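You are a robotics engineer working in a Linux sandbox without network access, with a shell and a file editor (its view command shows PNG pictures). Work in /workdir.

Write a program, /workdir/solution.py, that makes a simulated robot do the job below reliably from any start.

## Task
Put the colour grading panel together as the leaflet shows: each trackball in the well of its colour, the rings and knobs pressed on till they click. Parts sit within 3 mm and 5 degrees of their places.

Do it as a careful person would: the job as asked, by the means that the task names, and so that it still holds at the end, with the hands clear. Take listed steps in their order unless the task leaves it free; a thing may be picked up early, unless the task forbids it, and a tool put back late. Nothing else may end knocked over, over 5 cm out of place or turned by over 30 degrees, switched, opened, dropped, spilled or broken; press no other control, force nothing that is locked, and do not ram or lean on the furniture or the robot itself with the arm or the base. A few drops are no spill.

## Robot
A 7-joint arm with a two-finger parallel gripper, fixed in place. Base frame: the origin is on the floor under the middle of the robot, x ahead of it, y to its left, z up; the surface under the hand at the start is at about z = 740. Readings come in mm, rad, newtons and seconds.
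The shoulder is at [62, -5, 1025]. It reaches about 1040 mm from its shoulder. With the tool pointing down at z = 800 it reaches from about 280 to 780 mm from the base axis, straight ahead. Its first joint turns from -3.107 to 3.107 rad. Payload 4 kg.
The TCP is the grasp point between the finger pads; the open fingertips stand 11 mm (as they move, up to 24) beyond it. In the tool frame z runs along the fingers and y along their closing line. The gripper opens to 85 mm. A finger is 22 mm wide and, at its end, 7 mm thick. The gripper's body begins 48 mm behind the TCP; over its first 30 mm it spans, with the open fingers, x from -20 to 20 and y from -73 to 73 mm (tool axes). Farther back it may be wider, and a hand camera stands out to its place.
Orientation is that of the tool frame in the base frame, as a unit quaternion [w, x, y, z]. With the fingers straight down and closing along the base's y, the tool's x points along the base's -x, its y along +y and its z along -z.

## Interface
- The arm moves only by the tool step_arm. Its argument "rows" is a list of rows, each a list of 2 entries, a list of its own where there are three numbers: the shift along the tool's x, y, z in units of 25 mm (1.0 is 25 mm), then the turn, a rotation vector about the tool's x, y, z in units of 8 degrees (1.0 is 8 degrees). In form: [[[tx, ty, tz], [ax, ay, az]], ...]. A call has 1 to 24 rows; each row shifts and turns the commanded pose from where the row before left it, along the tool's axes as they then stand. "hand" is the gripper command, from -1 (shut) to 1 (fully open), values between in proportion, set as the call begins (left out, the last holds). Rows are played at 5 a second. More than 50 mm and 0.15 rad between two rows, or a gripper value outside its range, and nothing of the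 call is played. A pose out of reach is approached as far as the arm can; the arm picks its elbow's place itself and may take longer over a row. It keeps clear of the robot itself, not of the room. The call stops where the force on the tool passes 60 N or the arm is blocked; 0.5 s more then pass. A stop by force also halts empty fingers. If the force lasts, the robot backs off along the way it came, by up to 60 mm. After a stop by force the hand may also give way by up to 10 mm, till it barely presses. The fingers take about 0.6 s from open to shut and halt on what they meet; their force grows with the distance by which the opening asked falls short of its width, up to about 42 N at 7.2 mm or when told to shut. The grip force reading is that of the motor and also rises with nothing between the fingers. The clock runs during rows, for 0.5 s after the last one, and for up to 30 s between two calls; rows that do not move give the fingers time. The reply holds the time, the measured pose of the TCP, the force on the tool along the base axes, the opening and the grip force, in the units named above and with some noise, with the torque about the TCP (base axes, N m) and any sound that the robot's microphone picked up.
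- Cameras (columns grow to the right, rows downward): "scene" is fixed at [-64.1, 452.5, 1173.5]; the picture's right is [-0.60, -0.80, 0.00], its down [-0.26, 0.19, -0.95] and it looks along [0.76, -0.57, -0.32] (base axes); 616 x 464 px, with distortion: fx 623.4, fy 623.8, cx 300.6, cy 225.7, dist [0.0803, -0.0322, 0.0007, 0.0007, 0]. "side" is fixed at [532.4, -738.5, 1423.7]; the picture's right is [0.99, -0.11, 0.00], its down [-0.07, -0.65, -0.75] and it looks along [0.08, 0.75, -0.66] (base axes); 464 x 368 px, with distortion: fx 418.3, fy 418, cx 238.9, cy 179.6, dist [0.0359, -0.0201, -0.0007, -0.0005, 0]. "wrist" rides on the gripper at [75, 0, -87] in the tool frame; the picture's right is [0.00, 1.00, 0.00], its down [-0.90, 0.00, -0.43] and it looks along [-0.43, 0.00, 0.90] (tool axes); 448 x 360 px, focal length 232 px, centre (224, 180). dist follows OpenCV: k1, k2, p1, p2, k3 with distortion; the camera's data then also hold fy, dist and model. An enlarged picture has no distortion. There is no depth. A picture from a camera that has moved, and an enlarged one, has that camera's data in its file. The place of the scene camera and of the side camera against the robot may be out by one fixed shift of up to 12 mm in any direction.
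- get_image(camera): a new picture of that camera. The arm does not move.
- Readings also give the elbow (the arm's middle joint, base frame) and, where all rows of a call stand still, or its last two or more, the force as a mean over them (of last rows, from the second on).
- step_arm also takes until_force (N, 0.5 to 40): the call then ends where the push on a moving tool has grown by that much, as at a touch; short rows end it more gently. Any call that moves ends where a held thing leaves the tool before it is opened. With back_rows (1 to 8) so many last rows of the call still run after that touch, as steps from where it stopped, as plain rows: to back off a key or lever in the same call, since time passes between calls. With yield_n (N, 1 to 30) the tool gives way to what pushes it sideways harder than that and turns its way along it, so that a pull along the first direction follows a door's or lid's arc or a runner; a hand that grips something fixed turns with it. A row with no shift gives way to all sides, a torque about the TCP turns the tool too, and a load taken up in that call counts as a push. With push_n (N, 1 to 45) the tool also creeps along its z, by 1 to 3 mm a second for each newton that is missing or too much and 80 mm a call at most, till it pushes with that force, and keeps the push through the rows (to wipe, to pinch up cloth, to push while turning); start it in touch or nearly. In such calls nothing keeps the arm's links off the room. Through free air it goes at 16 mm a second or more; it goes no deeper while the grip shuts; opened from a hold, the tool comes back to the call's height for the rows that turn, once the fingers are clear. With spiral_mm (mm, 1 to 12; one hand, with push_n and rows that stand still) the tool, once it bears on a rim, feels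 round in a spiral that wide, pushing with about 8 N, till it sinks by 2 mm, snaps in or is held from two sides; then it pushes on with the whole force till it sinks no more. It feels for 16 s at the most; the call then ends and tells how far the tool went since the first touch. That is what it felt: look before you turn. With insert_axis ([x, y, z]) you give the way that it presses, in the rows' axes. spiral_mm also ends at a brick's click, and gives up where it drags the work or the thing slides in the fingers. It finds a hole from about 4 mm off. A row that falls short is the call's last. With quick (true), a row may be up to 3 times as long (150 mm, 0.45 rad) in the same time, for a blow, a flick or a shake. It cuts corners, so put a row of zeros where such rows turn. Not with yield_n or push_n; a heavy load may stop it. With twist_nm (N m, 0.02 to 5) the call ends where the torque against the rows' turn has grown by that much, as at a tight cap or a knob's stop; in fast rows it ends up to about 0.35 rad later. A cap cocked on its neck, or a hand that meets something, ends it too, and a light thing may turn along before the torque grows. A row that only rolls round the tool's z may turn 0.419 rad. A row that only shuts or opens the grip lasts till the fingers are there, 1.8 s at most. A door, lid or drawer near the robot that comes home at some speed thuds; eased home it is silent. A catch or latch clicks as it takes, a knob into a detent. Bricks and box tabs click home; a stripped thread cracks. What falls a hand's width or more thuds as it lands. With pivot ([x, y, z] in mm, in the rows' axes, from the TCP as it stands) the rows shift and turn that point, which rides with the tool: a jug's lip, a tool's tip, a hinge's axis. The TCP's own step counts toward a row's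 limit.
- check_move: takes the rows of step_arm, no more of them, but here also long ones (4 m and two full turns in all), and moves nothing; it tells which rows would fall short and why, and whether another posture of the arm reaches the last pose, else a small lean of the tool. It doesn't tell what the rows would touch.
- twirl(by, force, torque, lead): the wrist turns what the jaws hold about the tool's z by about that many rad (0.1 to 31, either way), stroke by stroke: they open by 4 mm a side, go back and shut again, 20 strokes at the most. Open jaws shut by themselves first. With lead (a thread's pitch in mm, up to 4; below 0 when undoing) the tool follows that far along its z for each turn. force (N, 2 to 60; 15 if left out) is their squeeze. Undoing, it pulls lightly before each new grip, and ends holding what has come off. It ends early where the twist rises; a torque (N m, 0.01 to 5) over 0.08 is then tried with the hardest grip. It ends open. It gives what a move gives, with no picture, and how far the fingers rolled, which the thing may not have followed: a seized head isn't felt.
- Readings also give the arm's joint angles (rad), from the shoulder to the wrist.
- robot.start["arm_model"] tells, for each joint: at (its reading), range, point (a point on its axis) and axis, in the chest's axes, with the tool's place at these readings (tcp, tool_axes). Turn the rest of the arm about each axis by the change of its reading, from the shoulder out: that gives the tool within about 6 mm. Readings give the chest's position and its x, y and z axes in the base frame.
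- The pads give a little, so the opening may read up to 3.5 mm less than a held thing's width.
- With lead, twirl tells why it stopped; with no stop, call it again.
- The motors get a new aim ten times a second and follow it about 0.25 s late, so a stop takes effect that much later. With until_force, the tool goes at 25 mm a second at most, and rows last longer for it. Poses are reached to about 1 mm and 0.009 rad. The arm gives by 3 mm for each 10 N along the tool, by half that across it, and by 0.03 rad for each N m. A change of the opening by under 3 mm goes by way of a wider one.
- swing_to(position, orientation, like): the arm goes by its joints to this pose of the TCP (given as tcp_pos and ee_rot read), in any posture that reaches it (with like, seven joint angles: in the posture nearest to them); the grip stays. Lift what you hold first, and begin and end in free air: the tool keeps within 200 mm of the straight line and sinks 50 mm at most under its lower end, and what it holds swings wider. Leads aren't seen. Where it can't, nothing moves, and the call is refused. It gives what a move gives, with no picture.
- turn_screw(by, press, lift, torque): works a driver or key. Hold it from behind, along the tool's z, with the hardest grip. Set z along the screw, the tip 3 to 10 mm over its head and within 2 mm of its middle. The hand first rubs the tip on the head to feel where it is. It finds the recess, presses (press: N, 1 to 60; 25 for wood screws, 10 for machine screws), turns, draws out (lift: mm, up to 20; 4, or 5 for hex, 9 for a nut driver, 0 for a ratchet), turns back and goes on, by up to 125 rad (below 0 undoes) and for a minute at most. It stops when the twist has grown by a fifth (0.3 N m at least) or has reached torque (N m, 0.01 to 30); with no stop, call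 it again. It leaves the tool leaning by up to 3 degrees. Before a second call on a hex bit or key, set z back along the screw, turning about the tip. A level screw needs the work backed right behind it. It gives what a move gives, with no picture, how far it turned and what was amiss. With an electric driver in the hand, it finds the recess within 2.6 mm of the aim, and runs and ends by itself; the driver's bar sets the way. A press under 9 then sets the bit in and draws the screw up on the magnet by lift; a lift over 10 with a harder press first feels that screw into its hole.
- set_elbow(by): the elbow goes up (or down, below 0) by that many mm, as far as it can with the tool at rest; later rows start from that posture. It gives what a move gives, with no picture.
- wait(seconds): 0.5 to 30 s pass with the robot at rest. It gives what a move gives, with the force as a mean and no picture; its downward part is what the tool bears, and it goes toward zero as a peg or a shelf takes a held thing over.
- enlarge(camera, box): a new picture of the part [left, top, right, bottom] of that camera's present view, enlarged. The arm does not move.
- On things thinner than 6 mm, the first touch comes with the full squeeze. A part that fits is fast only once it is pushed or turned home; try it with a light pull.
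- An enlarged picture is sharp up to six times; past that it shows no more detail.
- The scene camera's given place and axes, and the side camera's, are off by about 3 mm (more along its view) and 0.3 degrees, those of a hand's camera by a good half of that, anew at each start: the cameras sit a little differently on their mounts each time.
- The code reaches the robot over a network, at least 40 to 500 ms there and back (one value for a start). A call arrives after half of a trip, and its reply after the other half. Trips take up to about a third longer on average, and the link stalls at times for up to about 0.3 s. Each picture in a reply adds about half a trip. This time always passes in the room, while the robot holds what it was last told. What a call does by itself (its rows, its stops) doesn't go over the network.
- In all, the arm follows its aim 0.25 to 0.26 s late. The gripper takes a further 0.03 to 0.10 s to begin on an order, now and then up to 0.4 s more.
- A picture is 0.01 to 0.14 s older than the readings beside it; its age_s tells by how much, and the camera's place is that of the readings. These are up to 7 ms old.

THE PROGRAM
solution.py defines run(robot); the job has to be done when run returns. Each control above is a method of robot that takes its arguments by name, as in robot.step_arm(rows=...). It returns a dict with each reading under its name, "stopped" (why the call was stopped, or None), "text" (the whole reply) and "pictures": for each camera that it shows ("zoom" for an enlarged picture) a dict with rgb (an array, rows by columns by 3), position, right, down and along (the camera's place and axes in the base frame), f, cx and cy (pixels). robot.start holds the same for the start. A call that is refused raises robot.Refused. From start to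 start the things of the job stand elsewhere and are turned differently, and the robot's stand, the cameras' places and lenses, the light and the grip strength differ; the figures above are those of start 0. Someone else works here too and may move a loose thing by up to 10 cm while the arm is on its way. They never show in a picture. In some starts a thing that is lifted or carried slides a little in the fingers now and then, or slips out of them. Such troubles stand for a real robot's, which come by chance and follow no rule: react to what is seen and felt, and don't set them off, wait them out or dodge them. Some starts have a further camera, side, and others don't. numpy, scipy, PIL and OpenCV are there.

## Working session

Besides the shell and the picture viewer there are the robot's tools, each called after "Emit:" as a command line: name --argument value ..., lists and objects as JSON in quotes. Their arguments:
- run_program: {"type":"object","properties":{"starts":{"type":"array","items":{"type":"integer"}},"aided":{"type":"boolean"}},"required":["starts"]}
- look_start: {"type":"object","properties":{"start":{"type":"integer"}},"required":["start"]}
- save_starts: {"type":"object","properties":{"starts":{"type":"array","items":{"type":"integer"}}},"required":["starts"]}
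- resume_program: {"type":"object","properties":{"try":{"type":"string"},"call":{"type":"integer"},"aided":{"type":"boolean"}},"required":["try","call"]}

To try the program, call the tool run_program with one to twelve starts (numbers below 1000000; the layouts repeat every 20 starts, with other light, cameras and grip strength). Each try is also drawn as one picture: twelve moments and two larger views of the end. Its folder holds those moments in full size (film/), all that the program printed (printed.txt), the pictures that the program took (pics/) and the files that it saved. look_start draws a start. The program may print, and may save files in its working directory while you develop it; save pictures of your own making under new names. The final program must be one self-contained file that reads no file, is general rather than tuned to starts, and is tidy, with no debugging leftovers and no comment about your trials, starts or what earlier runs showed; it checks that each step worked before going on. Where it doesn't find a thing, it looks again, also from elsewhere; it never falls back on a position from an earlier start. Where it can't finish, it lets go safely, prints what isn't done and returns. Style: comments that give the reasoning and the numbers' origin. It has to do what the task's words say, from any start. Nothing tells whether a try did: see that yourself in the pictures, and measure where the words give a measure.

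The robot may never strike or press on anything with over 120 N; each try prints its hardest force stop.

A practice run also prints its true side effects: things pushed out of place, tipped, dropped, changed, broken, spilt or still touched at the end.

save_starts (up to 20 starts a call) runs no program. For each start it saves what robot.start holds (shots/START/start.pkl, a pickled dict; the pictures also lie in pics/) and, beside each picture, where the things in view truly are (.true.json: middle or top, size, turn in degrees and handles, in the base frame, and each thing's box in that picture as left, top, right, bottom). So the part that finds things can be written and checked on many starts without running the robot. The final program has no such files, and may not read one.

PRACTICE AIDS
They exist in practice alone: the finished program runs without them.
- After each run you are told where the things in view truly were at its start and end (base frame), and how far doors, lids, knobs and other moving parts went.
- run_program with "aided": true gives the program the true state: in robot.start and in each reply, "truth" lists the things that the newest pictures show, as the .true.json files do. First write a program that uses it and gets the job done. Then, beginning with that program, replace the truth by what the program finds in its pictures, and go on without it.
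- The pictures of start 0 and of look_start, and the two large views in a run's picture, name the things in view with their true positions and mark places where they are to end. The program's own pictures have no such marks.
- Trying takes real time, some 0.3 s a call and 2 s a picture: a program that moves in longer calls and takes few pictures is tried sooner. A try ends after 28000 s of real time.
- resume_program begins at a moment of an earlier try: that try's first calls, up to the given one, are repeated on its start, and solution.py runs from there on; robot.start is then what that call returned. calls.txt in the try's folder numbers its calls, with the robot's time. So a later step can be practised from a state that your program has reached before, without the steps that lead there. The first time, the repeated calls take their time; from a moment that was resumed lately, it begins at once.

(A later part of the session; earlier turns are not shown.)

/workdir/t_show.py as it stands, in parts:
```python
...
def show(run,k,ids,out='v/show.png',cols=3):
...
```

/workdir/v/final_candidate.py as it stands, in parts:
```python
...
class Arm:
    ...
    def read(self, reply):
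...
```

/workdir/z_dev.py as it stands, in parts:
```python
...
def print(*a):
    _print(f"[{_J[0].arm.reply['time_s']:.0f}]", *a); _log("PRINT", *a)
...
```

Emit:
run_program --starts '[100,101,102,103,104,105,106,107,108,109]'

```text
start 100: the program ran to its end; ended at 347 s after 235 calls; force stops 0; side effects: none; picture: runs/021_start100/film.png
truly, at the start (base frame, mm): blue trackball middle [568.0, 109.0, 769.0], turned 110.0 degrees; green trackball middle [698.0, 237.0, 769.0], turned -142.0 degrees; red trackball middle [521.0, -52.0, 769.0], turned -128.0 degrees; trackball ring middle [551.0, -179.0, 758.0], turned -67.0 degrees; trackball ring middle [691.0, -311.0, 758.0], turned 149.0 degrees; trackball ring middle [507.0, -316.0, 754.0], turned -115.0 degrees; panel knob middle [765.0, -183.0, 760.0], turned -8.0 degrees; panel knob middle [623.0, -290.0, 760.0], turned -120.0 degrees; panel knob middle [481.0, 112.0, 750.0], turned 90.0 degrees; panel knob middle [517.0, 164.0, 760.0], turned -140.0 degrees; panel parts board middle [640.0, -20.0, 761.0], turned -90.0 degrees; grading panel middle [685.0, -20.0, 771.0], turned -90.0 degrees
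truly, at the end (base frame, mm): blue trackball middle [655.0, 65.0, 784.0], turned 108.0 degrees; green trackball middle [655.0, -20.0, 784.0], turned -130.0 degrees; red trackball middle [655.0, -105.0, 784.0], turned -129.0 degrees; trackball ring middle [655.0, 65.0, 786.0], turned -37.0 degrees; trackball ring middle [691.0, -311.0, 758.0], turned 149.0 degrees; trackball ring middle [655.0, -20.0, 786.0], turned -135.0 degrees; panel knob middle [727.0, 15.0, 790.0], turned 22.0 degrees; panel knob middle [727.0, -55.0, 790.0], turned -31.0 degrees; panel knob middle [727.0, -125.0, 790.0], turned -88.0 degrees; panel knob middle [727.0, 85.0, 790.0], turned -149.0 degrees; grading panel middle [685.0, -20.0, 771.0], turned -90.0 degrees; panel parts board middle [640.0, -20.0, 761.0], turned -90.0 degrees; grading panel leaflet middle [971.0, -116.0, 873.0], turned -84.0 degrees
Giving up: a ring is threaded on a closed handle of the board.
Not done: ring.

start 101: the program ran to its end; ended at 368 s after 224 calls; force stops 0; side effects: none; picture: runs/021_start101/film.png
truly, at the start (base frame, mm): blue trackball middle [679.0, 203.0, 769.0], turned 20.0 degrees; green trackball middle [585.0, 291.0, 769.0], turned 157.0 degrees; red trackball middle [717.0, 292.0, 769.0], turned 7.0 degrees; trackball ring middle [558.0, -266.0, 758.0], turned -127.0 degrees; trackball ring middle [528.0, -141.0, 758.0], turned -65.0 degrees; trackball ring middle [709.0, -212.0, 758.0], turned -174.0 degrees; panel knob middle [648.0, -191.0, 760.0], turned -30.0 degrees; panel knob middle [800.0, 27.0, 749.0], turned 112.0 degrees; panel knob middle [481.0, -17.0, 749.0], turned 10.0 degrees; panel knob middle [474.0, -212.0, 749.0], turned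 12.0 degrees; panel parts board middle [640.0, 30.0, 761.0], turned -90.0 degrees; grading panel middle [685.0, 30.0, 771.0], turned -90.0 degrees
truly, at the end (base frame, mm): blue trackball middle [655.0, 115.0, 784.0], turned -36.0 degrees; green trackball middle [655.0, 31.0, 784.0], turned 128.0 degrees; red trackball middle [655.0, -55.0, 784.0], turned -13.0 degrees; trackball ring middle [655.0, -55.0, 786.0], turned -98.0 degrees; trackball ring middle [655.0, 115.0, 786.0], turned -35.0 degrees; trackball ring middle [655.0, 30.0, 786.0], turned -164.0 degrees; panel knob middle [727.0, -5.0, 790.0], turned -10.0 degrees; panel knob middle [727.0, 135.0, 790.0], turned 122.0 degrees; panel knob middle [727.0, 65.0, 790.0], turned 20.0 degrees; panel knob middle [727.0, -75.0, 790.0], turned 24.0 degrees; grading panel middle [685.0, 30.0, 771.0], turned -90.0 degrees; panel parts board middle [640.0, 30.0, 761.0], turned -90.0 degrees; grading panel leaflet middle [968.0, 92.0, 873.0], turned -85.0 degrees
The panel is together.

start 102: the program ran to its end; ended at 381 s after 233 calls; force stops 0; side effects: none; picture: runs/021_start102/film.png
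truly, at the start (base frame, mm): blue trackball middle [223.0, 529.0, 758.0], turned 6.0 degrees; green trackball middle [291.0, 627.0, 769.0], turned 133.0 degrees; red trackball middle [568.0, 433.0, 758.0], turned -102.0 degrees; trackball ring middle [287.0, 210.0, 758.0], turned 148.0 degrees; trackball ring middle [496.0, 82.0, 758.0], turned -100.0 degrees; trackball ring middle [267.0, 77.0, 755.0], turned -106.0 degrees; panel knob middle [360.0, 636.0, 760.0], turned -174.0 degrees; panel knob middle [523.0, 549.0, 760.0], turned -32.0 degrees; panel knob middle [311.0, 288.0, 760.0], turned -87.0 degrees; panel knob middle [296.0, 514.0, 760.0], turned -43.0 degrees; grading panel middle [435.0, 380.0, 771.0], turned -90.0 degrees; panel parts board middle [390.0, 380.0, 761.0], turned -90.0 degrees; grading panel leaflet middle [725.0, 441.0, 873.0], turned -95.0 degrees
truly, at the end (base frame, mm): blue trackball middle [405.0, 465.0, 784.0], turned 36.0 degrees; green trackball middle [405.0, 380.0, 784.0], turned 113.0 degrees; red trackball middle [405.0, 295.0, 784.0], turned 148.0 degrees; trackball ring middle [405.0, 465.0, 786.0], turned 158.0 degrees; trackball ring middle [405.0, 380.0, 786.0], turned -60.0 degrees; trackball ring middle [405.0, 295.0, 786.0], turned -88.0 degrees; panel knob middle [477.0, 275.0, 790.0], turned 146.0 degrees; panel knob middle [477.0, 485.0, 790.0], turned -32.0 degrees; panel knob middle [477.0, 345.0, 790.0], turned -99.0 degrees; panel knob middle [477.0, 415.0, 790.0], turned -63.0 degrees; grading panel middle [435.0, 380.0, 771.0], turned -90.0 degrees; panel parts board middle [390.0, 380.0, 761.0], turned -90.0 degrees; grading panel leaflet middle [725.0, 441.0, 873.0], turned -95.0 degrees
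The panel is together.

start 103: the program ran to its end; ended at 362 s after 241 calls; force stops 0; side effects: none; picture: runs/021_start103/film.png
truly, at the start (base frame, mm): blue trackball middle [431.0, 170.0, 769.0], turned 107.0 degrees; green trackball middle [369.0, -16.0, 758.0], turned -118.0 degrees; red trackball middle [463.0, 23.0, 769.0], turned 10.0 degrees; trackball ring middle [667.0, -336.0, 758.0], turned -3.0 degrees; trackball ring middle [410.0, -241.0, 758.0], turned 88.0 degrees; trackball ring middle [541.0, -372.0, 757.0], turned -16.0 degrees; panel knob middle [698.0, -34.0, 749.0], turned -87.0 degrees; panel knob middle [429.0, -351.0, 760.0], turned -126.0 degrees; panel knob middle [549.0, 95.0, 760.0], turned -91.0 degrees; panel knob middle [598.0, -390.0, 750.0], turned -5.0 degrees; grading panel middle [585.0, -70.0, 771.0], turned -90.0 degrees; panel parts board middle [540.0, -70.0, 761.0], turned -90.0 degrees
truly, at the end (base frame, mm): blue trackball middle [555.0, 15.0, 784.0], turned 77.0 degrees; green trackball middle [555.0, -70.0, 784.0], turned -128.0 degrees; red trackball middle [556.0, -154.0, 784.0], turned -10.0 degrees; trackball ring middle [555.0, -70.0, 786.0], turned 57.0 degrees; trackball ring middle [555.0, 15.0, 786.0], turned 118.0 degrees; trackball ring middle [555.0, -155.0, 786.0], turned 52.0 degrees; panel knob middle [627.0, -35.0, 790.0], turned -107.0 degrees; panel knob middle [627.0, -105.0, 790.0], turned -96.0 degrees; panel knob middle [627.0, 35.0, 790.0], turned -160.0 degrees; panel knob middle [627.0, -175.0, 790.0], turned 2.0 degrees; grading panel middle [585.0, -70.0, 771.0], turned -90.0 degrees; panel parts board middle [540.0, -70.0, 761.0], turned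 -90.0 degrees; grading panel leaflet middle [887.0, -114.0, 873.0], turned -90.0 degrees
The panel is together.

start 104: the program ran to its end; ended at 377 s after 260 calls; force stops 0; side effects: none; picture: runs/021_start104/film.png
truly, at the start (base frame, mm): blue trackball middle [777.0, 161.0, 769.0], turned -161.0 degrees; green trackball middle [569.0, 154.0, 769.0], turned -44.0 degrees; red trackball middle [475.0, 129.0, 758.0], turned -34.0 degrees; trackball ring middle [519.0, -206.0, 758.0], turned 133.0 degrees; trackball ring middle [647.0, -281.0, 758.0], turned -154.0 degrees; trackball ring middle [537.0, -92.0, 758.0], turned 156.0 degrees; panel knob middle [547.0, 213.0, 760.0], turned 42.0 degrees; panel knob middle [486.0, 37.0, 750.0], turned 94.0 degrees; panel knob middle [554.0, -298.0, 760.0], turned 170.0 degrees; panel knob middle [481.0, -295.0, 749.0], turned -23.0 degrees; panel parts board middle [640.0, -20.0, 761.0], turned -90.0 degrees; grading panel middle [685.0, -20.0, 771.0], turned -90.0 degrees
truly, at the end (base frame, mm): blue trackball middle [655.0, 65.0, 784.0], turned -152.0 degrees; green trackball middle [656.0, -20.0, 784.0], turned -65.0 degrees; red trackball middle [655.0, -105.0, 784.0], turned -55.0 degrees; trackball ring middle [655.0, -20.0, 786.0], turned 153.0 degrees; trackball ring middle [655.0, -105.0, 786.0], turned -74.0 degrees; trackball ring middle [655.0, 65.0, 786.0], turned 176.0 degrees; panel knob middle [727.0, 85.0, 790.0], turned 112.0 degrees; panel knob middle [727.0, -125.0, 790.0], turned -80.0 degrees; panel knob middle [727.0, 15.0, 790.0], turned -160.0 degrees; panel knob middle [727.0, -55.0, 790.0], turned -23.0 degrees; grading panel middle [685.0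, -20.0, 771.0], turned -90.0 degrees; panel parts board middle [640.0, -20.0, 761.0], turned -90.0 degrees; grading panel leaflet middle [957.0, -35.0, 873.0], turned -82.0 degrees
The panel is together.

start 105: the program ran to its end; ended at 334 s after 230 calls; force stops 0; side effects: none; picture: runs/021_start105/film.png
truly, at the start (base frame, mm): blue trackball middle [636.0, 166.0, 769.0], turned -103.0 degrees; green trackball middle [422.0, 87.0, 769.0], turned -18.0 degrees; red trackball middle [510.0, 197.0, 769.0], turned -116.0 degrees; trackball ring middle [384.0, -296.0, 754.0], turned 103.0 degrees; trackball ring middle [647.0, -283.0, 758.0], turned 52.0 degrees; trackball ring middle [534.0, -377.0, 756.0], turned -37.0 degrees; panel knob middle [410.0, 38.0, 760.0], turned 167.0 degrees; panel knob middle [375.0, -96.0, 749.0], turned 178.0 degrees; panel knob middle [449.0, -214.0, 760.0], turned 130.0 degrees; panel knob middle [602.0, -358.0, 760.0], turned -113.0 degrees; grading panel middle [585.0, -70.0, 771.0], turned -90.0 degrees; panel parts board middle [540.0, -70.0, 761.0], turned -90.0 degrees
truly, at the end (base frame, mm): blue trackball middle [555.0, 15.0, 784.0], turned -123.0 degrees; green trackball middle [555.0, -70.0, 784.0], turned -49.0 degrees; red trackball middle [555.0, -155.0, 784.0], turned 135.0 degrees; trackball ring middle [555.0, -70.0, 786.0], turned 123.0 degrees; trackball ring middle [555.0, 15.0, 786.0], turned 82.0 degrees; trackball ring middle [555.0, -155.0, 786.0], turned 32.0 degrees; panel knob middle [627.0, 35.0, 790.0], turned 156.0 degrees; panel knob middle [627.0, -175.0, 790.0], turned 178.0 degrees; panel knob middle [627.0, -35.0, 790.0], turned 160.0 degrees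; panel knob middle [627.0, -105.0, 790.0], turned -104.0 degrees; grading panel middle [585.0, -70.0, 771.0], turned -90.0 degrees; panel parts board middle [540.0, -70.0, 761.0], turned -90.0 degrees; grading panel leaflet middle [888.0, -129.0, 873.0], turned -90.0 degrees
The panel is together.

start 106: the program ran to its end; ended at 425 s after 245 calls; force stops 0; side effects: none; picture: runs/021_start106/film.png
truly, at the start (base frame, mm): blue trackball middle [375.0, 152.0, 758.0], turned -17.0 degrees; green trackball middle [375.0, 23.0, 758.0], turned 45.0 degrees; red trackball middle [540.0, 235.0, 769.0], turned -172.0 degrees; trackball ring middle [403.0, -91.0, 758.0], turned 176.0 degrees; trackball ring middle [489.0, -266.0, 758.0], turned 45.0 degrees; trackball ring middle [582.0, -195.0, 758.0], turned -18.0 degrees; panel knob middle [486.0, -130.0, 760.0], turned 94.0 degrees; panel knob middle [613.0, 319.0, 760.0], turned -126.0 degrees; panel knob middle [440.0, 140.0, 760.0], turned -68.0 degrees; panel knob middle [574.0, -288.0, 750.0], turned 179.0 degrees; grading panel middle [585.0, 30.0, 771.0], turned -90.0 degrees; panel parts board middle [540.0, 30.0, 761.0], turned -90.0 degrees
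truly, at the end (base frame, mm): blue trackball middle [555.0, 115.0, 784.0], turned -18.0 degrees; green trackball middle [555.0, 30.0, 784.0], turned 35.0 degrees; red trackball middle [555.0, -55.0, 784.0], turned 148.0 degrees; trackball ring middle [555.0, 115.0, 786.0], turned -164.0 degrees; trackball ring middle [489.0, -266.0, 758.0], turned 45.0 degrees; trackball ring middle [555.0, 30.0, 786.0], turned 2.0 degrees; panel knob middle [627.0, -5.0, 790.0], turned 94.0 degrees; panel knob middle [627.0, 135.0, 790.0], turned -146.0 degrees; panel knob middle [627.0, 65.0, 790.0], turned -69.0 degrees; panel knob middle [627.0, -75.0, 790.0], turned -48.0 degrees; grading panel middle [585.0, 30.0, 771.0], turned -90.0 degrees; panel parts board middle [540.0, 30.0, 761.0], turned -90.0 degrees; grading panel leaflet middle [878.0, -52.0, 873.0], turned -99.0 degrees
Giving up: a ring is threaded on a closed handle of the board.
Trying again: the fingers missed the knob.
Not done: ring.

start 107: the program ran to its end; ended at 347 s after 232 calls; force stops 0; side effects: none; picture: runs/021_start107/film.png
truly, at the start (base frame, mm): blue trackball middle [470.0, -40.0, 769.0], turned 158.0 degrees; green trackball middle [510.0, -107.0, 769.0], turned 92.0 degrees; red trackball middle [763.0, -212.0, 758.0], turned -46.0 degrees; trackball ring middle [434.0, -138.0, 754.0], turned -17.0 degrees; trackball ring middle [466.0, -416.0, 756.0], turned -20.0 degrees; trackball ring middle [580.0, -377.0, 758.0], turned -91.0 degrees; panel knob middle [524.0, -58.0, 760.0], turned 44.0 degrees; panel knob middle [746.0, 31.0, 749.0], turned -56.0 degrees; panel knob middle [528.0, 153.0, 760.0], turned 109.0 degrees; panel knob middle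 [511.0, -288.0, 760.0], turned -29.0 degrees; grading panel middle [635.0, -120.0, 771.0], turned -90.0 degrees; panel parts board middle [590.0, -120.0, 761.0], turned -90.0 degrees
truly, at the end (base frame, mm): blue trackball middle [604.0, -35.0, 784.0], turned 157.0 degrees; green trackball middle [605.0, -119.0, 784.0], turned 72.0 degrees; red trackball middle [605.0, -205.0, 784.0], turned -76.0 degrees; trackball ring middle [605.0, -35.0, 786.0], turned 24.0 degrees; trackball ring middle [605.0, -205.0, 786.0], turned 56.0 degrees; trackball ring middle [605.0, -120.0, 786.0], turned -21.0 degrees; panel knob middle [677.0, -85.0, 790.0], turned 44.0 degrees; panel knob middle [677.0, -15.0, 790.0], turned -56.0 degrees; panel knob middle [677.0, -225.0, 790.0], turned 69.0 degrees; panel knob middle [677.0, -155.0, 790.0], turned -10.0 degrees; grading panel middle [635.0, -120.0, 771.0], turned -90.0 degrees; panel parts board middle [590.0, -120.0, 761.0], turned -90.0 degrees; grading panel leaflet middle [926.0, -109.0, 873.0], turned -93.0 degrees
The panel is together.

start 108: the program ran to its end; ended at 357 s after 209 calls; force stops 0; side effects: none; picture: runs/021_start108/film.png
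truly, at the start (base frame, mm): blue trackball middle [713.0, 221.0, 769.0], turned -24.0 degrees; green trackball middle [483.0, 91.0, 769.0], turned 176.0 degrees; red trackball middle [710.0, 150.0, 769.0], turned -129.0 degrees; trackball ring middle [621.0, -272.0, 758.0], turned -94.0 degrees; trackball ring middle [680.0, -378.0, 755.0], turned 93.0 degrees; trackball ring middle [546.0, -369.0, 758.0], turned 117.0 degrees; panel knob middle [653.0, 228.0, 760.0], turned 85.0 degrees; panel knob middle [454.0, 47.0, 760.0], turned -71.0 degrees; panel knob middle [518.0, -59.0, 760.0], turned 157.0 degrees; panel knob middle [560.0, -245.0, 760.0], turned -154.0 degrees; panel parts board middle [590.0, -70.0, 761.0], turned -90.0 degrees; grading panel middle [635.0, -70.0, 771.0], turned -90.0 degrees
truly, at the end (base frame, mm): blue trackball middle [605.0, 15.0, 784.0], turned -24.0 degrees; green trackball middle [605.0, -70.0, 784.0], turned 156.0 degrees; red trackball middle [605.0, -155.0, 784.0], turned -149.0 degrees; trackball ring middle [605.0, 15.0, 786.0], turned -64.0 degrees; trackball ring middle [605.0, -70.0, 786.0], turned 103.0 degrees; trackball ring middle [546.0, -369.0, 758.0], turned 117.0 degrees; panel knob middle [677.0, -175.0, 790.0], turned 45.0 degrees; panel knob middle [677.0, -35.0, 790.0], turned -81.0 degrees; panel knob middle [677.0, 35.0, 790.0], turned 167.0 degrees; panel knob middle [677.0, -105.0, 790.0], turned -134.0 degrees; grading panel middle [635.0, -70.0, 771.0], turned -90.0 degrees; panel parts board middle [590.0, -70.0, 761.0], turned -90.0 degrees; grading panel leaflet middle [896.0, -103.0, 873.0], turned -82.0 degrees
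Giving up: a ring is threaded on a closed handle of the board.
Not done: ring.

start 109: the program ran to its end; ended at 385 s after 232 calls; force stops 0; side effects: none; picture: runs/021_start109/film.png
truly, at the start (base frame, mm): blue trackball middle [471.0, 310.0, 769.0], turned -172.0 degrees; green trackball middle [533.0, 284.0, 769.0], turned -54.0 degrees; red trackball middle [701.0, 272.0, 758.0], turned 65.0 degrees; trackball ring middle [416.0, -174.0, 758.0], turned 3.0 degrees; trackball ring middle [540.0, -180.0, 758.0], turned 90.0 degrees; trackball ring middle [631.0, -226.0, 758.0], turned -61.0 degrees; panel knob middle [655.0, 201.0, 760.0], turned 33.0 degrees; panel knob middle [450.0, 101.0, 760.0], turned 94.0 degrees; panel knob middle [713.0, 195.0, 749.0], turned 152.0 degrees; panel knob middle [727.0, 76.0, 749.0], turned -47.0 degrees; panel parts board middle [540.0, 30.0, 761.0], turned -90.0 degrees; grading panel middle [585.0, 30.0, 771.0], turned -90.0 degrees
truly, at the end (base frame, mm): blue trackball middle [555.0, 115.0, 784.0], turned 158.0 degrees; green trackball middle [555.0, 30.0, 784.0], turned -122.0 degrees; red trackball middle [555.0, -55.0, 784.0], turned 25.0 degrees; trackball ring middle [555.0, 30.0, 786.0], turned 33.0 degrees; trackball ring middle [555.0, 115.0, 786.0], turned 164.0 degrees; trackball ring middle [555.0, -55.0, 786.0], turned -51.0 degrees; panel knob middle [627.0, 135.0, 790.0], turned 44.0 degrees; panel knob middle [627.0, -5.0, 790.0], turned 75.0 degrees; panel knob middle [627.0, -75.0, 790.0], turned 161.0 degrees; panel knob middle [627.0, 65.0, 790.0], turned -57.0 degrees; grading panel middle [585.0, 30.0, 771.0], turned -90.0 degrees; panel parts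 board middle [540.0, 30.0, 761.0], turned -90.0 degrees; grading panel leaflet middle [876.0, 14.0, 873.0], turned -89.0 degrees
Trying again: the ring slipped out.
The panel is together.
```

Emit:
run_program --starts '[110,111,112,113,114,115,116,117,118,119]'

```text
start 110: the program ran to its end; ended at 400 s after 243 calls; force stops 0; side effects: none; picture: runs/022_start110/film.png
truly, at the start (base frame, mm): blue trackball middle [712.0, -87.0, 758.0], turned -71.0 degrees; green trackball middle [667.0, 75.0, 769.0], turned -31.0 degrees; red trackball middle [402.0, -18.0, 769.0], turned 90.0 degrees; trackball ring middle [618.0, -424.0, 757.0], turned 141.0 degrees; trackball ring middle [380.0, -326.0, 753.0], turned 13.0 degrees; trackball ring middle [662.0, -328.0, 758.0], turned 173.0 degrees; panel knob middle [379.0, 52.0, 750.0], turned 89.0 degrees; panel knob middle [500.0, 56.0, 760.0], turned -118.0 degrees; panel knob middle [462.0, -273.0, 760.0], turned 80.0 degrees; panel knob middle [717.0, -34.0, 749.0], turned -33.0 degrees; grading panel middle [585.0, -120.0, 771.0], turned -90.0 degrees; panel parts board middle [540.0, -120.0, 761.0], turned -90.0 degrees
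truly, at the end (base frame, mm): blue trackball middle [555.0, -35.0, 784.0], turned -39.0 degrees; green trackball middle [554.0, -120.0, 784.0], turned -101.0 degrees; red trackball middle [555.0, -205.0, 784.0], turned 69.0 degrees; trackball ring middle [555.0, -205.0, 786.0], turned 128.0 degrees; trackball ring middle [555.0, -120.0, 786.0], turned 26.0 degrees; trackball ring middle [555.0, -35.0, 786.0], turned -124.0 degrees; panel knob middle [627.0, -225.0, 790.0], turned -66.0 degrees; panel knob middle [627.0, -85.0, 790.0], turned -128.0 degrees; panel knob middle [627.0, -155.0, 790.0], turned 99.0 degrees; panel knob middle [627.0, -15.0, 790.0], turned -54.0 degrees; grading panel middle [585.0, -120.0, 771.0], turned -90.0 degrees; panel parts board middle [540.0, -120.0, 761.0], turned -90.0 degrees; grading panel leaflet middle [866.0, -146.0, 873.0], turned -95.0 degrees
The panel is together.

start 111: the program ran to its end; ended at 421 s after 248 calls; force stops 0; side effects: none; picture: runs/022_start111/film.png
truly, at the start (base frame, mm): blue trackball middle [797.0, 206.0, 758.0], turned 176.0 degrees; green trackball middle [708.0, 299.0, 769.0], turned -99.0 degrees; red trackball middle [518.0, 310.0, 769.0], turned 65.0 degrees; trackball ring middle [546.0, -277.0, 756.0], turned 49.0 degrees; trackball ring middle [543.0, -175.0, 758.0], turned 45.0 degrees; trackball ring middle [723.0, -211.0, 758.0], turned -87.0 degrees; panel knob middle [507.0, 169.0, 760.0], turned -115.0 degrees; panel knob middle [465.0, 129.0, 749.0], turned 4.0 degrees; panel knob middle [480.0, -17.0, 749.0], turned -69.0 degrees; panel knob middle [472.0, 246.0, 750.0], turned -82.0 degrees
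truly, at the end (base frame, mm): blue trackball middle [655.0, 116.0, 784.0], turned -174.0 degrees; green trackball middle [655.0, 30.0, 784.0], turned -118.0 degrees; red trackball middle [655.0, -55.0, 784.0], turned 28.0 degrees; trackball ring middle [655.0, -55.0, 786.0], turned 96.0 degrees; trackball ring middle [655.0, 115.0, 786.0], turned 76.0 degrees; trackball ring middle [655.0, 30.0, 786.0], turned -66.0 degrees; panel knob middle [727.0, 135.0, 790.0], turned -126.0 degrees; panel knob middle [727.0, -5.0, 790.0], turned -16.0 degrees; panel knob middle [727.0, 65.0, 790.0], turned -60.0 degrees; panel knob middle [727.0, -75.0, 790.0], turned -3.0 degrees; grading panel middle [685.0, 30.0, 771.0], turned -90.0 degrees; panel parts board middle [640.0, 30.0, 761.0], turned -90.0 degrees; grading panel leaflet middle [975.0, -50.0, 873.0], turned -80.0 degrees
The panel is together.

start 112: the program ran to its end; ended at 383 s after 240 calls; force stops 0; side effects: none; picture: runs/022_start112/film.png
truly, at the start (base frame, mm): blue trackball middle [529.0, -9.0, 758.0], turned -77.0 degrees; green trackball middle [558.0, -222.0, 769.0], turned 152.0 degrees; red trackball middle [711.0, 146.0, 769.0], turned 180.0 degrees; trackball ring middle [585.0, -416.0, 758.0], turned -75.0 degrees; trackball ring middle [770.0, -416.0, 758.0], turned 1.0 degrees; trackball ring middle [847.0, -328.0, 754.0], turned 159.0 degrees; panel knob middle [615.0, -265.0, 760.0], turned 40.0 degrees; panel knob middle [587.0, -158.0, 760.0], turned -67.0 degrees; panel knob middle [571.0, 143.0, 760.0], turned -80.0 degrees; panel knob middle [766.0, 83.0, 760.0], turned 141.0 degrees; panel parts board middle [690.0, -120.0, 761.0], turned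 -90.0 degrees; grading panel middle [735.0, -120.0, 771.0], turned -90.0 degrees
truly, at the end (base frame, mm): blue trackball middle [705.0, -35.0, 784.0], turned -78.0 degrees; green trackball middle [705.0, -120.0, 784.0], turned 160.0 degrees; red trackball middle [705.0, -205.0, 784.0], turned 69.0 degrees; trackball ring middle [705.0, -120.0, 786.0], turned -44.0 degrees; trackball ring middle [705.0, -35.0, 786.0], turned 31.0 degrees; trackball ring middle [705.0, -205.0, 786.0], turned 179.0 degrees; panel knob middle [777.0, -155.0, 790.0], turned 61.0 degrees; panel knob middle [777.0, -85.0, 790.0], turned -57.0 degrees; panel knob middle [777.0, -225.0, 790.0], turned -121.0 degrees; panel knob middle [777.0, -15.0, 790.0], turned 131.0 degrees; grading panel middle [735.0, -120.0, 771.0], turned -90.0 degrees; panel parts board middle [690.0, -120.0, 761.0], turned -90.0 degrees; grading panel leaflet middle [985.0, -48.0, 873.0], turned -83.0 degrees
The panel is together.

start 113: the program ran to its end; ended at 786 s after 376 calls; force stops 0; side effects: none; picture: runs/022_start113/film.png
truly, at the start (base frame, mm): blue trackball middle [681.0, 199.0, 769.0], turned -178.0 degrees; green trackball middle [555.0, 80.0, 769.0], turned 149.0 degrees; red trackball middle [505.0, 242.0, 769.0], turned -48.0 degrees; trackball ring middle [523.0, -143.0, 758.0], turned 122.0 degrees; trackball ring middle [525.0, -49.0, 758.0], turned -50.0 degrees; trackball ring middle [714.0, -278.0, 755.0], turned -129.0 degrees; panel knob middle [514.0, -214.0, 760.0], turned 29.0 degrees; panel knob middle [532.0, 25.0, 760.0], turned -149.0 degrees; panel knob middle [815.0, 137.0, 749.0], turned -81.0 degrees; panel knob middle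 [476.0, 91.0, 750.0], turned -97.0 degrees
truly, at the end (base frame, mm): blue trackball middle [656.0, 115.0, 784.0], turned 122.0 degrees; green trackball middle [656.0, 30.0, 784.0], turned 139.0 degrees; red trackball middle [654.0, -55.0, 784.0], turned -78.0 degrees; trackball ring middle [655.0, 30.0, 786.0], turned 144.0 degrees; trackball ring middle [655.0, 115.0, 786.0], turned -30.0 degrees; trackball ring middle [655.0, -55.0, 786.0], turned -97.0 degrees; panel knob middle [536.0, -165.0, 760.0], turned -71.0 degrees; panel knob middle [727.0, 65.0, 790.0], turned -138.0 degrees; panel knob middle [727.0, 135.0, 790.0], turned -70.0 degrees; panel knob middle [622.0, -175.0, 760.0], turned 100.0 degrees; grading panel middle [685.0, 30.0, 771.0], turned -90.0 degrees; panel parts board middle [640.0, 30.0, 761.0], turned -90.0 degrees; grading panel leaflet middle [981.0, 48.0, 873.0], turned -98.0 degrees
Trying again: the ring slipped out.
Trying again: the knob slipped out.
Trying again: the knob is no longer where it was.
Trying again: the knob is no longer where it was.
Trying again: the knob is no longer where it was.
Trying again: the knob is no longer where it was.
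Trying again: the knob is no longer where it was.
Trying again: the knob is no longer where it was.
Trying again: the knob is no longer where it was.
Trying again: the knob is no longer where it was.
Trying again: the knob is no longer where it was.
Trying again: the knob is no longer where it was.
Trying again: the knob is no longer where it was.
Trying again: the knob is no longer where it was.
Trying again: the knob is no longer where it was.
Trying again: the knob is no longer where it was.
Trying again: the knob is no longer where it was.
Trying again: the knob is no longer where it was.
Trying again: the knob is no longer where it was.
Trying again: the knob is no longer where it was.
Trying again: the knob is no longer where it was.
Trying again: the knob is no longer where it was.
Trying again: the knob is no longer where it was.
Trying again: the knob is no longer where it was.
Not done: knob, knob.

start 114: the program ran to its end; ended at 344 s after 214 calls; force stops 0; side effects: none; picture: runs/022_start114/film.png
truly, at the start (base frame, mm): blue trackball middle [648.0, 241.0, 769.0], turned 69.0 degrees; green trackball middle [712.0, 280.0, 769.0], turned 16.0 degrees; red trackball middle [586.0, 86.0, 769.0], turned -115.0 degrees; trackball ring middle [488.0, -286.0, 754.0], turned -40.0 degrees; trackball ring middle [594.0, -319.0, 758.0], turned -36.0 degrees; trackball ring middle [791.0, -264.0, 755.0], turned 137.0 degrees; panel knob middle [513.0, -46.0, 760.0], turned -37.0 degrees; panel knob middle [529.0, 108.0, 760.0], turned 118.0 degrees; panel knob middle [472.0, 209.0, 749.0], turned -113.0 degrees; panel knob middle [468.0, 137.0, 749.0], turned -177.0 degrees; panel parts board middle [640.0, -20.0, 761.0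], turned -90.0 degrees; grading panel middle [685.0, -20.0, 771.0], turned -90.0 degrees
truly, at the end (base frame, mm): blue trackball middle [655.0, 66.0, 784.0], turned -1.0 degrees; green trackball middle [655.0, -19.0, 784.0], turned 1.0 degrees; red trackball middle [655.0, -105.0, 784.0], turned -107.0 degrees; trackball ring middle [655.0, -20.0, 786.0], turned -9.0 degrees; trackball ring middle [594.0, -319.0, 758.0], turned -36.0 degrees; trackball ring middle [655.0, 65.0, 786.0], turned -161.0 degrees; panel knob middle [727.0, 15.0, 790.0], turned -28.0 degrees; panel knob middle [727.0, 85.0, 790.0], turned 118.0 degrees; panel knob middle [727.0, -125.0, 790.0], turned -155.0 degrees; panel knob middle [727.0, -55.0, 790.0], turned 166.0 degrees; grading panel middle [685.0, -20.0, 771.0], turned -90.0 degrees; panel parts board middle [640.0, -20.0, 761.0], turned -90.0 degrees; grading panel leaflet middle [905.0, 28.0, 873.0], turned -93.0 degrees
Giving up: a ring is threaded on a closed handle of the board.
Not done: ring.

start 115: the program ran to its end; ended at 434 s after 252 calls; force stops 0; side effects: none; picture: runs/022_start115/film.png
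truly, at the start (base frame, mm): blue trackball middle [512.0, -109.0, 769.0], turned -22.0 degrees; green trackball middle [420.0, -40.0, 758.0], turned -85.0 degrees; red trackball middle [567.0, 244.0, 769.0], turned -75.0 degrees; trackball ring middle [480.0, -301.0, 758.0], turned 83.0 degrees; trackball ring middle [497.0, -208.0, 758.0], turned -100.0 degrees; trackball ring middle [673.0, -327.0, 756.0], turned 128.0 degrees; panel knob middle [559.0, -222.0, 760.0], turned -47.0 degrees; panel knob middle [727.0, 221.0, 760.0], turned 23.0 degrees; panel knob middle [437.0, -128.0, 749.0], turned 80.0 degrees; panel knob middle [429.0, 64.0, 750.0], turned -93.0 degrees; panel parts board middle [590.0, -20.0, 761.0], turned -90.0 degrees; grading panel middle [635.0, -20.0, 771.0], turned -90.0 degrees
truly, at the end (base frame, mm): blue trackball middle [605.0, 65.0, 784.0], turned -9.0 degrees; green trackball middle [606.0, -20.0, 784.0], turned -77.0 degrees; red trackball middle [605.0, -105.0, 784.0], turned -164.0 degrees; trackball ring middle [605.0, -20.0, 786.0], turned 123.0 degrees; trackball ring middle [605.0, 65.0, 786.0], turned -61.0 degrees; trackball ring middle [605.0, -105.0, 786.0], turned 157.0 degrees; panel knob middle [677.0, 15.0, 790.0], turned -27.0 degrees; panel knob middle [677.0, 85.0, 790.0], turned 34.0 degrees; panel knob middle [677.0, -55.0, 790.0], turned 66.0 degrees; panel knob middle [677.0, -125.0, 790.0], turned -91.0 degrees; grading panel middle [635.0, -20.0, 771.0], turned -90.0 degrees; panel parts board middle [590.0, -20.0, 761.0], turned -90.0 degrees; grading panel leaflet middle [917.0, -89.0, 873.0], turned -87.0 degrees
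The panel is together.

start 116: the program ran to its end; ended at 451 s after 274 calls; force stops 0; side effects: none; picture: runs/022_start116/film.png
truly, at the start (base frame, mm): blue trackball middle [731.0, 246.0, 769.0], turned -73.0 degrees; green trackball middle [619.0, 260.0, 769.0], turned -56.0 degrees; red trackball middle [580.0, -62.0, 769.0], turned 35.0 degrees; trackball ring middle [577.0, -305.0, 758.0], turned -142.0 degrees; trackball ring middle [699.0, -291.0, 758.0], turned 61.0 degrees; trackball ring middle [845.0, -270.0, 754.0], turned 4.0 degrees; panel knob middle [511.0, -49.0, 749.0], turned 160.0 degrees; panel knob middle [523.0, 126.0, 749.0], turned 155.0 degrees; panel knob middle [527.0, -214.0, 749.0], turned 128.0 degrees; panel knob middle [520.0, 166.0, 749.0], turned -155.0 degrees
truly, at the end (base frame, mm): blue trackball middle [705.0, 65.0, 784.0], turned -13.0 degrees; green trackball middle [705.0, -20.0, 784.0], turned -87.0 degrees; red trackball middle [705.0, -104.0, 784.0], turned 37.0 degrees; trackball ring middle [705.0, -20.0, 786.0], turned -112.0 degrees; trackball ring middle [705.0, 65.0, 786.0], turned 135.0 degrees; trackball ring middle [705.0, -105.0, 786.0], turned 33.0 degrees; panel knob middle [777.0, 15.0, 790.0], turned -159.0 degrees; panel knob middle [777.0, 85.0, 790.0], turned 124.0 degrees; panel knob middle [777.0, -55.0, 790.0], turned 128.0 degrees; panel knob middle [777.0, -125.0, 790.0], turned -167.0 degrees; grading panel middle [735.0, -20.0, 771.0], turned -90.0 degrees; panel parts board middle [690.0, -20.0, 761.0], turned -90.0 degrees; grading panel leaflet middle [1032.0, 56.0, 873.0], turned -110.0 degrees
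Trying again: the ring slipped out.
Trying again: the knob slipped out.
The panel is together.

start 117: the program ran to its end; ended at 546 s after 292 calls; force stops 0; side effects: none; picture: runs/022_start117/film.png
truly, at the start (base frame, mm): blue trackball middle [547.0, 76.0, 769.0], turned -120.0 degrees; green trackball middle [676.0, 103.0, 769.0], turned -14.0 degrees; red trackball middle [478.0, 123.0, 769.0], turned -2.0 degrees; trackball ring middle [513.0, -408.0, 758.0], turned 89.0 degrees; trackball ring middle [446.0, -320.0, 757.0], turned 50.0 degrees; trackball ring middle [745.0, -384.0, 754.0], turned 33.0 degrees; panel knob middle [471.0, 68.0, 760.0], turned 3.0 degrees; panel knob middle [755.0, -9.0, 749.0], turned 70.0 degrees; panel knob middle [425.0, -204.0, 749.0], turned 0.0 degrees; panel knob middle [431.0, -112.0, 750.0], turned -82.0 degrees; panel parts board middle [590.0, -170.0, 761.0], turned -90.0 degrees; grading panel middle [635.0, -170.0, 771.0], turned -90.0 degrees
truly, at the end (base frame, mm): blue trackball middle [604.0, -86.0, 784.0], turned -152.0 degrees; green trackball middle [605.0, -170.0, 784.0], turned -41.0 degrees; red trackball middle [605.0, -255.0, 784.0], turned -42.0 degrees; trackball ring middle [604.0, -170.0, 786.0], turned 108.0 degrees; trackball ring middle [604.0, -85.0, 786.0], turned 70.0 degrees; trackball ring middle [605.0, -255.0, 786.0], turned 2.0 degrees; panel knob middle [676.0, -205.0, 790.0], turned -28.0 degrees; panel knob middle [675.0, -65.0, 790.0], turned 60.0 degrees; panel knob middle [676.0, -135.0, 790.0], turned 15.0 degrees; panel knob middle [677.0, -275.0, 790.0], turned -161.0 degrees; grading panel middle [634.0, -170.0, 771.0], turned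 -90.0 degrees; panel parts board middle [590.0, -170.0, 761.0], turned -90.0 degrees; grading panel leaflet middle [923.0, -273.0, 873.0], turned -90.0 degrees
Trying again: the ring slipped out.
The panel is together.

start 118: the program ran to its end; ended at 361 s after 225 calls; force stops 0; side effects: none; picture: runs/022_start118/film.png
truly, at the start (base frame, mm): blue trackball middle [664.0, 135.0, 769.0], turned -83.0 degrees; green trackball middle [478.0, 146.0, 769.0], turned -109.0 degrees; red trackball middle [709.0, 14.0, 758.0], turned 149.0 degrees; trackball ring middle [407.0, -279.0, 758.0], turned 90.0 degrees; trackball ring middle [441.0, -167.0, 758.0], turned -91.0 degrees; trackball ring middle [612.0, -418.0, 758.0], turned -94.0 degrees; panel knob middle [402.0, 105.0, 760.0], turned 25.0 degrees; panel knob middle [412.0, -105.0, 760.0], turned 35.0 degrees; panel knob middle [642.0, -360.0, 760.0], turned 37.0 degrees; panel knob middle [729.0, -264.0, 749.0], turned -81.0 degrees; panel parts board middle [540.0, -120.0, 761.0], turned -90.0 degrees; grading panel middle [585.0, -120.0, 771.0], turned -90.0 degrees
truly, at the end (base frame, mm): blue trackball middle [555.0, -34.0, 784.0], turned -84.0 degrees; green trackball middle [555.0, -120.0, 784.0], turned -140.0 degrees; red trackball middle [555.0, -205.0, 784.0], turned 99.0 degrees; trackball ring middle [555.0, -120.0, 786.0], turned 120.0 degrees; trackball ring middle [555.0, -35.0, 786.0], turned -71.0 degrees; trackball ring middle [555.0, -205.0, 786.0], turned -83.0 degrees; panel knob middle [627.0, -225.0, 790.0], turned -16.0 degrees; panel knob middle [627.0, -15.0, 790.0], turned 56.0 degrees; panel knob middle [627.0, -155.0, 790.0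], turned 58.0 degrees; panel knob middle [627.0, -85.0, 790.0], turned -70.0 degrees; grading panel middle [585.0, -120.0, 771.0], turned -90.0 degrees; panel parts board middle [540.0, -120.0, 761.0], turned -90.0 degrees; grading panel leaflet middle [878.0, -99.0, 873.0], turned -97.0 degrees
The panel is together.

start 119: the program ran to its end; ended at 428 s after 287 calls; force stops 0; side effects: none; picture: runs/022_start119/film.png
truly, at the start (base frame, mm): blue trackball middle [713.0, 177.0, 769.0], turned -137.0 degrees; green trackball middle [806.0, 117.0, 758.0], turned 22.0 degrees; red trackball middle [513.0, 83.0, 769.0], turned 174.0 degrees; trackball ring middle [534.0, -354.0, 758.0], turned -27.0 degrees; trackball ring middle [717.0, -280.0, 758.0], turned 175.0 degrees; trackball ring middle [537.0, -160.0, 758.0], turned 54.0 degrees; panel knob middle [749.0, 135.0, 760.0], turned -136.0 degrees; panel knob middle [474.0, -31.0, 750.0], turned -82.0 degrees; panel knob middle [826.0, -2.0, 749.0], turned 104.0 degrees; panel knob middle [481.0, 131.0, 749.0], turned -115.0 degrees; panel parts board middle [640.0, -70.0, 761.0], turned -90.0 degrees; grading panel middle [685.0, -70.0, 771.0], turned -90.0 degrees
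truly, at the end (base frame, mm): blue trackball middle [655.0, 15.0, 784.0], turned -157.0 degrees; green trackball middle [655.0, -70.0, 784.0], turned 13.0 degrees; red trackball middle [655.0, -155.0, 784.0], turned 154.0 degrees; trackball ring middle [655.0, -155.0, 786.0], turned 3.0 degrees; trackball ring middle [655.0, -70.0, 786.0], turned -175.0 degrees; trackball ring middle [655.0, 15.0, 786.0], turned 74.0 degrees; panel knob middle [727.0, 35.0, 790.0], turned -146.0 degrees; panel knob middle [727.0, -175.0, 790.0], turned 114.0 degrees; panel knob middle [727.0, -35.0, 790.0], turned 105.0 degrees; panel knob middle [727.0, -105.0, 790.0], turned -121.0 degrees; grading panel middle [685.0, -70.0, 771.0], turned -90.0 degrees; panel parts board middle [640.0, -70.0, 761.0], turned -90.0 degrees; grading panel leaflet middle [963.0, -155.0, 873.0], turned -87.0 degrees
Trying again: the ring slipped out.
Trying again: the knob slipped out.
The panel is together.
```

```bash
cd /workdir && ls runs/022_start113/pics | wc -l; ls runs/022_start113/pics | tail -130 | head -40 | tr '\n' ' '; echo; sed -n 195,275p runs/022_start113/calls.txt | tr '\n' ';'
```

```text
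252
275_zoom.json 275_zoom.png 277_zoom.json 277_zoom.png 279_zoom.json 279_zoom.png 283_zoom.json 283_zoom.png 285_zoom.json 285_zoom.png 287_zoom.json 287_zoom.png 290_zoom.json 290_zoom.png 292_zoom.json 292_zoom.png 295_zoom.json 295_zoom.png 298_zoom.json 298_zoom.png 300_zoom.json 300_zoom.png 302_zoom.json 302_zoom.png 306_zoom.json 306_zoom.png 308_zoom.json 308_zoom.png 310_zoom.json 310_zoom.png 313_zoom.json 313_zoom.png 315_zoom.json 315_zoom.png 318_zoom.json 318_zoom.png 321_zoom.json 321_zoom.png 323_zoom.json 323_zoom.png 
195 330.6 s step_arm;196 331.9 s step_arm;197 332.9 s step_arm;198 338.4 s step_arm;199 340.5 s step_arm;200 342.8 s step_arm;201 344.1 s step_arm;202 346.6 s step_arm;203 351.1 s step_arm;204 351.3 s enlarge;205 354.0 s step_arm;206 355.2 s step_arm;207 356.5 s step_arm;208 357.9 s step_arm;209 359.4 s step_arm;210 360.4 s step_arm;211 362.7 s step_arm;212 364.4 s step_arm;213 364.6 s enlarge;214 371.4 s step_arm;215 373.6 s step_arm;216 373.8 s enlarge;217 376.2 s step_arm;218 376.4 s enlarge;219 382.8 s step_arm;220 382.9 s enlarge;221 389.2 s step_arm;222 391.3 s step_arm;223 391.5 s enlarge;224 394.2 s step_arm;225 394.4 s enlarge;226 401.1 s step_arm;227 401.2 s enlarge;228 407.6 s step_arm;229 409.7 s step_arm;230 409.8 s enlarge;231 412.5 s step_arm;232 412.6 s enlarge;233 419.1 s step_arm;234 419.2 s enlarge;235 429.9 s step_arm;236 430.1 s enlarge;237 433.9 s step_arm;238 436.1 s step_arm;239 436.2 s enlarge;240 438.8 s step_arm;241 438.9 s enlarge;242 444.1 s step_arm;243 444.2 s enlarge;244 452.4 s step_arm;245 454.5 s step_arm;246 454.7 s enlarge;247 457.1 s step_arm;248 457.3 s enlarge;249 463.0 s step_arm;250 463.1 s enlarge;251 468.4 s step_arm;252 470.6 s step_arm;253 470.8 s enlarge;254 473.5 s step_arm;255 473.7 s enlarge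;256 480.3 s step_arm;257 480.4 s enlarge;258 488.9 s step_arm;259 491.0 s step_arm;260 491.2 s enlarge;261 494.0 s step_arm;262 494.1 s enlarge;263 500.5 s step_arm;264 500.7 s enlarge;265 509.1 s step_arm;266 511.2 s step_arm;267 511.3 s enlarge;268 514.1 s step_arm;269 514.2 s enlarge;270 520.0 s step_arm;271 520.1 s enlarge;272 530.2 s step_arm;273 532.4 s step_arm;274 532.5 s enlarge;275 535.3 s step_arm;
```

View /workdir/runs/022_start113/film.png

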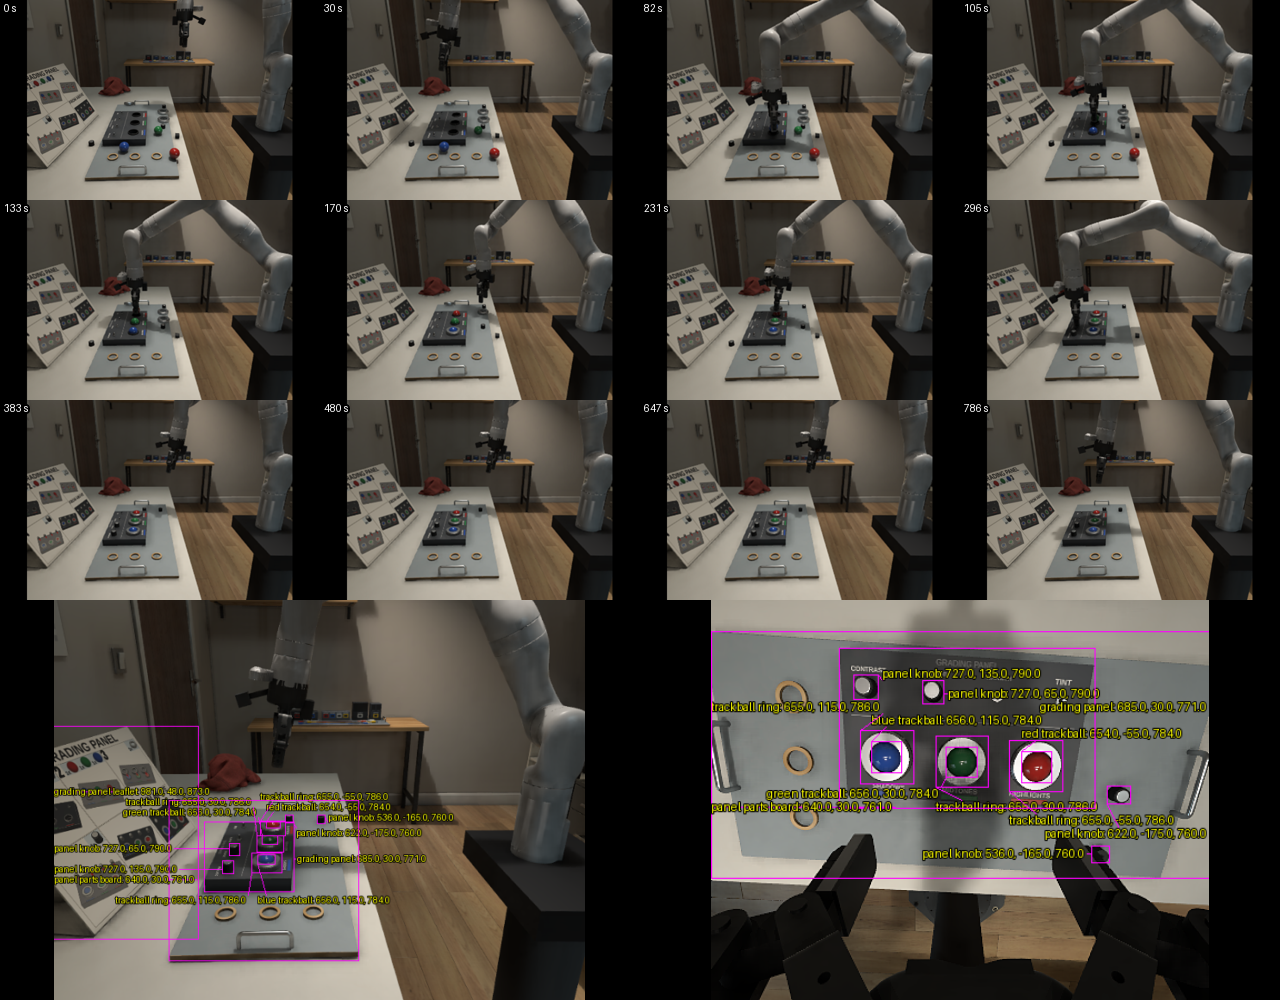

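```bash
cd /workdir && python - <<'E'
import cv2,numpy as np
ims=[]
for n in (204,213,216,218,220,223,225,227,232,234,236,241):
    m=cv2.imread(f'runs/022_start113/pics/{n}_zoom.png'); m=cv2.resize((255*(m/255.)**0.7).astype(np.uint8),(448,360)); cv2.putText(m,str(n),(5,22),0,0.8,(0,0,255),2); ims.append(m)
cv2.imwrite('v/show.png',np.vstack([np.hstack(ims[i:i+4]) for i in (0,4,8)]))
E
cat runs/022_start113/pics/218_zoom.json | head -c 700
```

```text
[ WARN:0@0.036] global loadsave.cpp:275 findDecoder imread_('runs/022_start113/pics/213_zoom.png'): can't open/read file: check file path/integrity
Traceback (most recent call last):
  File "<stdin>", line 4, in <module>
TypeError: unsupported operand type(s) for /: 'NoneType' and 'float'
cat: runs/022_start113/pics/218_zoom.json: No such file or directory
```

View /workdir/v/show.png

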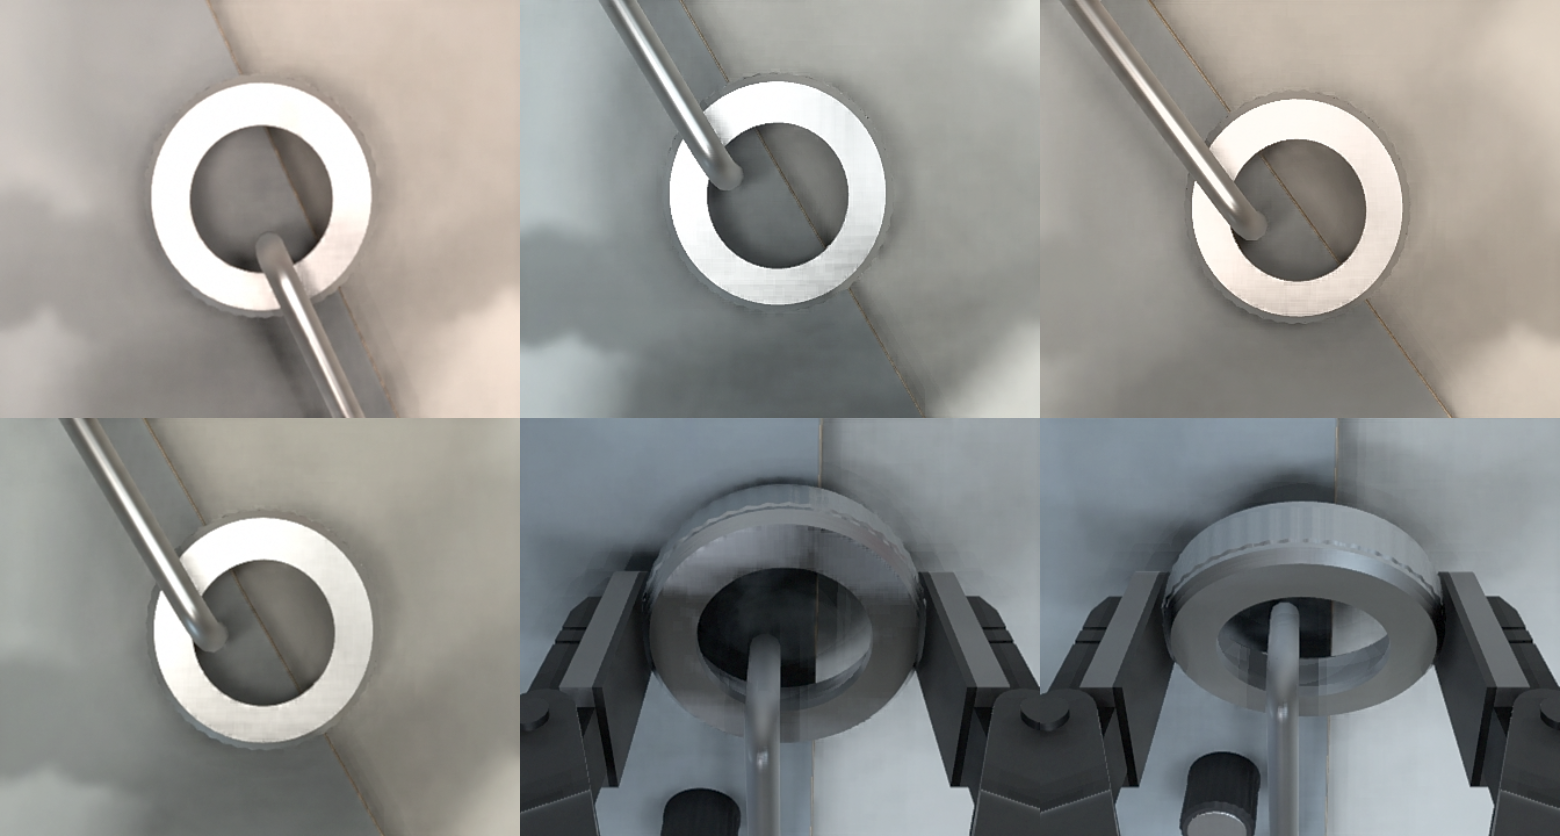

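```bash
cd /workdir && python - <<'E'
import cv2,numpy as np,glob
fs=[f for f in sorted(glob.glob('runs/022_start113/pics/*_zoom.png')) if int(f.split('/')[-1][:3])>=195][:16]
ims=[]
for f in fs:
    m=cv2.imread(f); m=cv2.resize((255*(m/255.)**0.7).astype(np.uint8),(400,322)); cv2.putText(m,f.split('/')[-1][:3],(5,22),0,0.8,(0,0,255),2); ims.append(m)
cv2.imwrite('v/show.png',np.vstack([np.hstack(ims[i:i+4]) for i in (0,4,8,12)]))
print(open(fs[3].replace('png','json')).read()[:800])
E
```

```text
{"position": [477.5, 93.2, 940.9], "right": [0.2232, -0.9747, -0.0037], "down": [-0.9387, -0.216, 0.2687], "along": [-0.2627, -0.0565, -0.9632], "f": 970.3, "cx": 215.6, "cy": 427.0, "age_s": 0.053}
```

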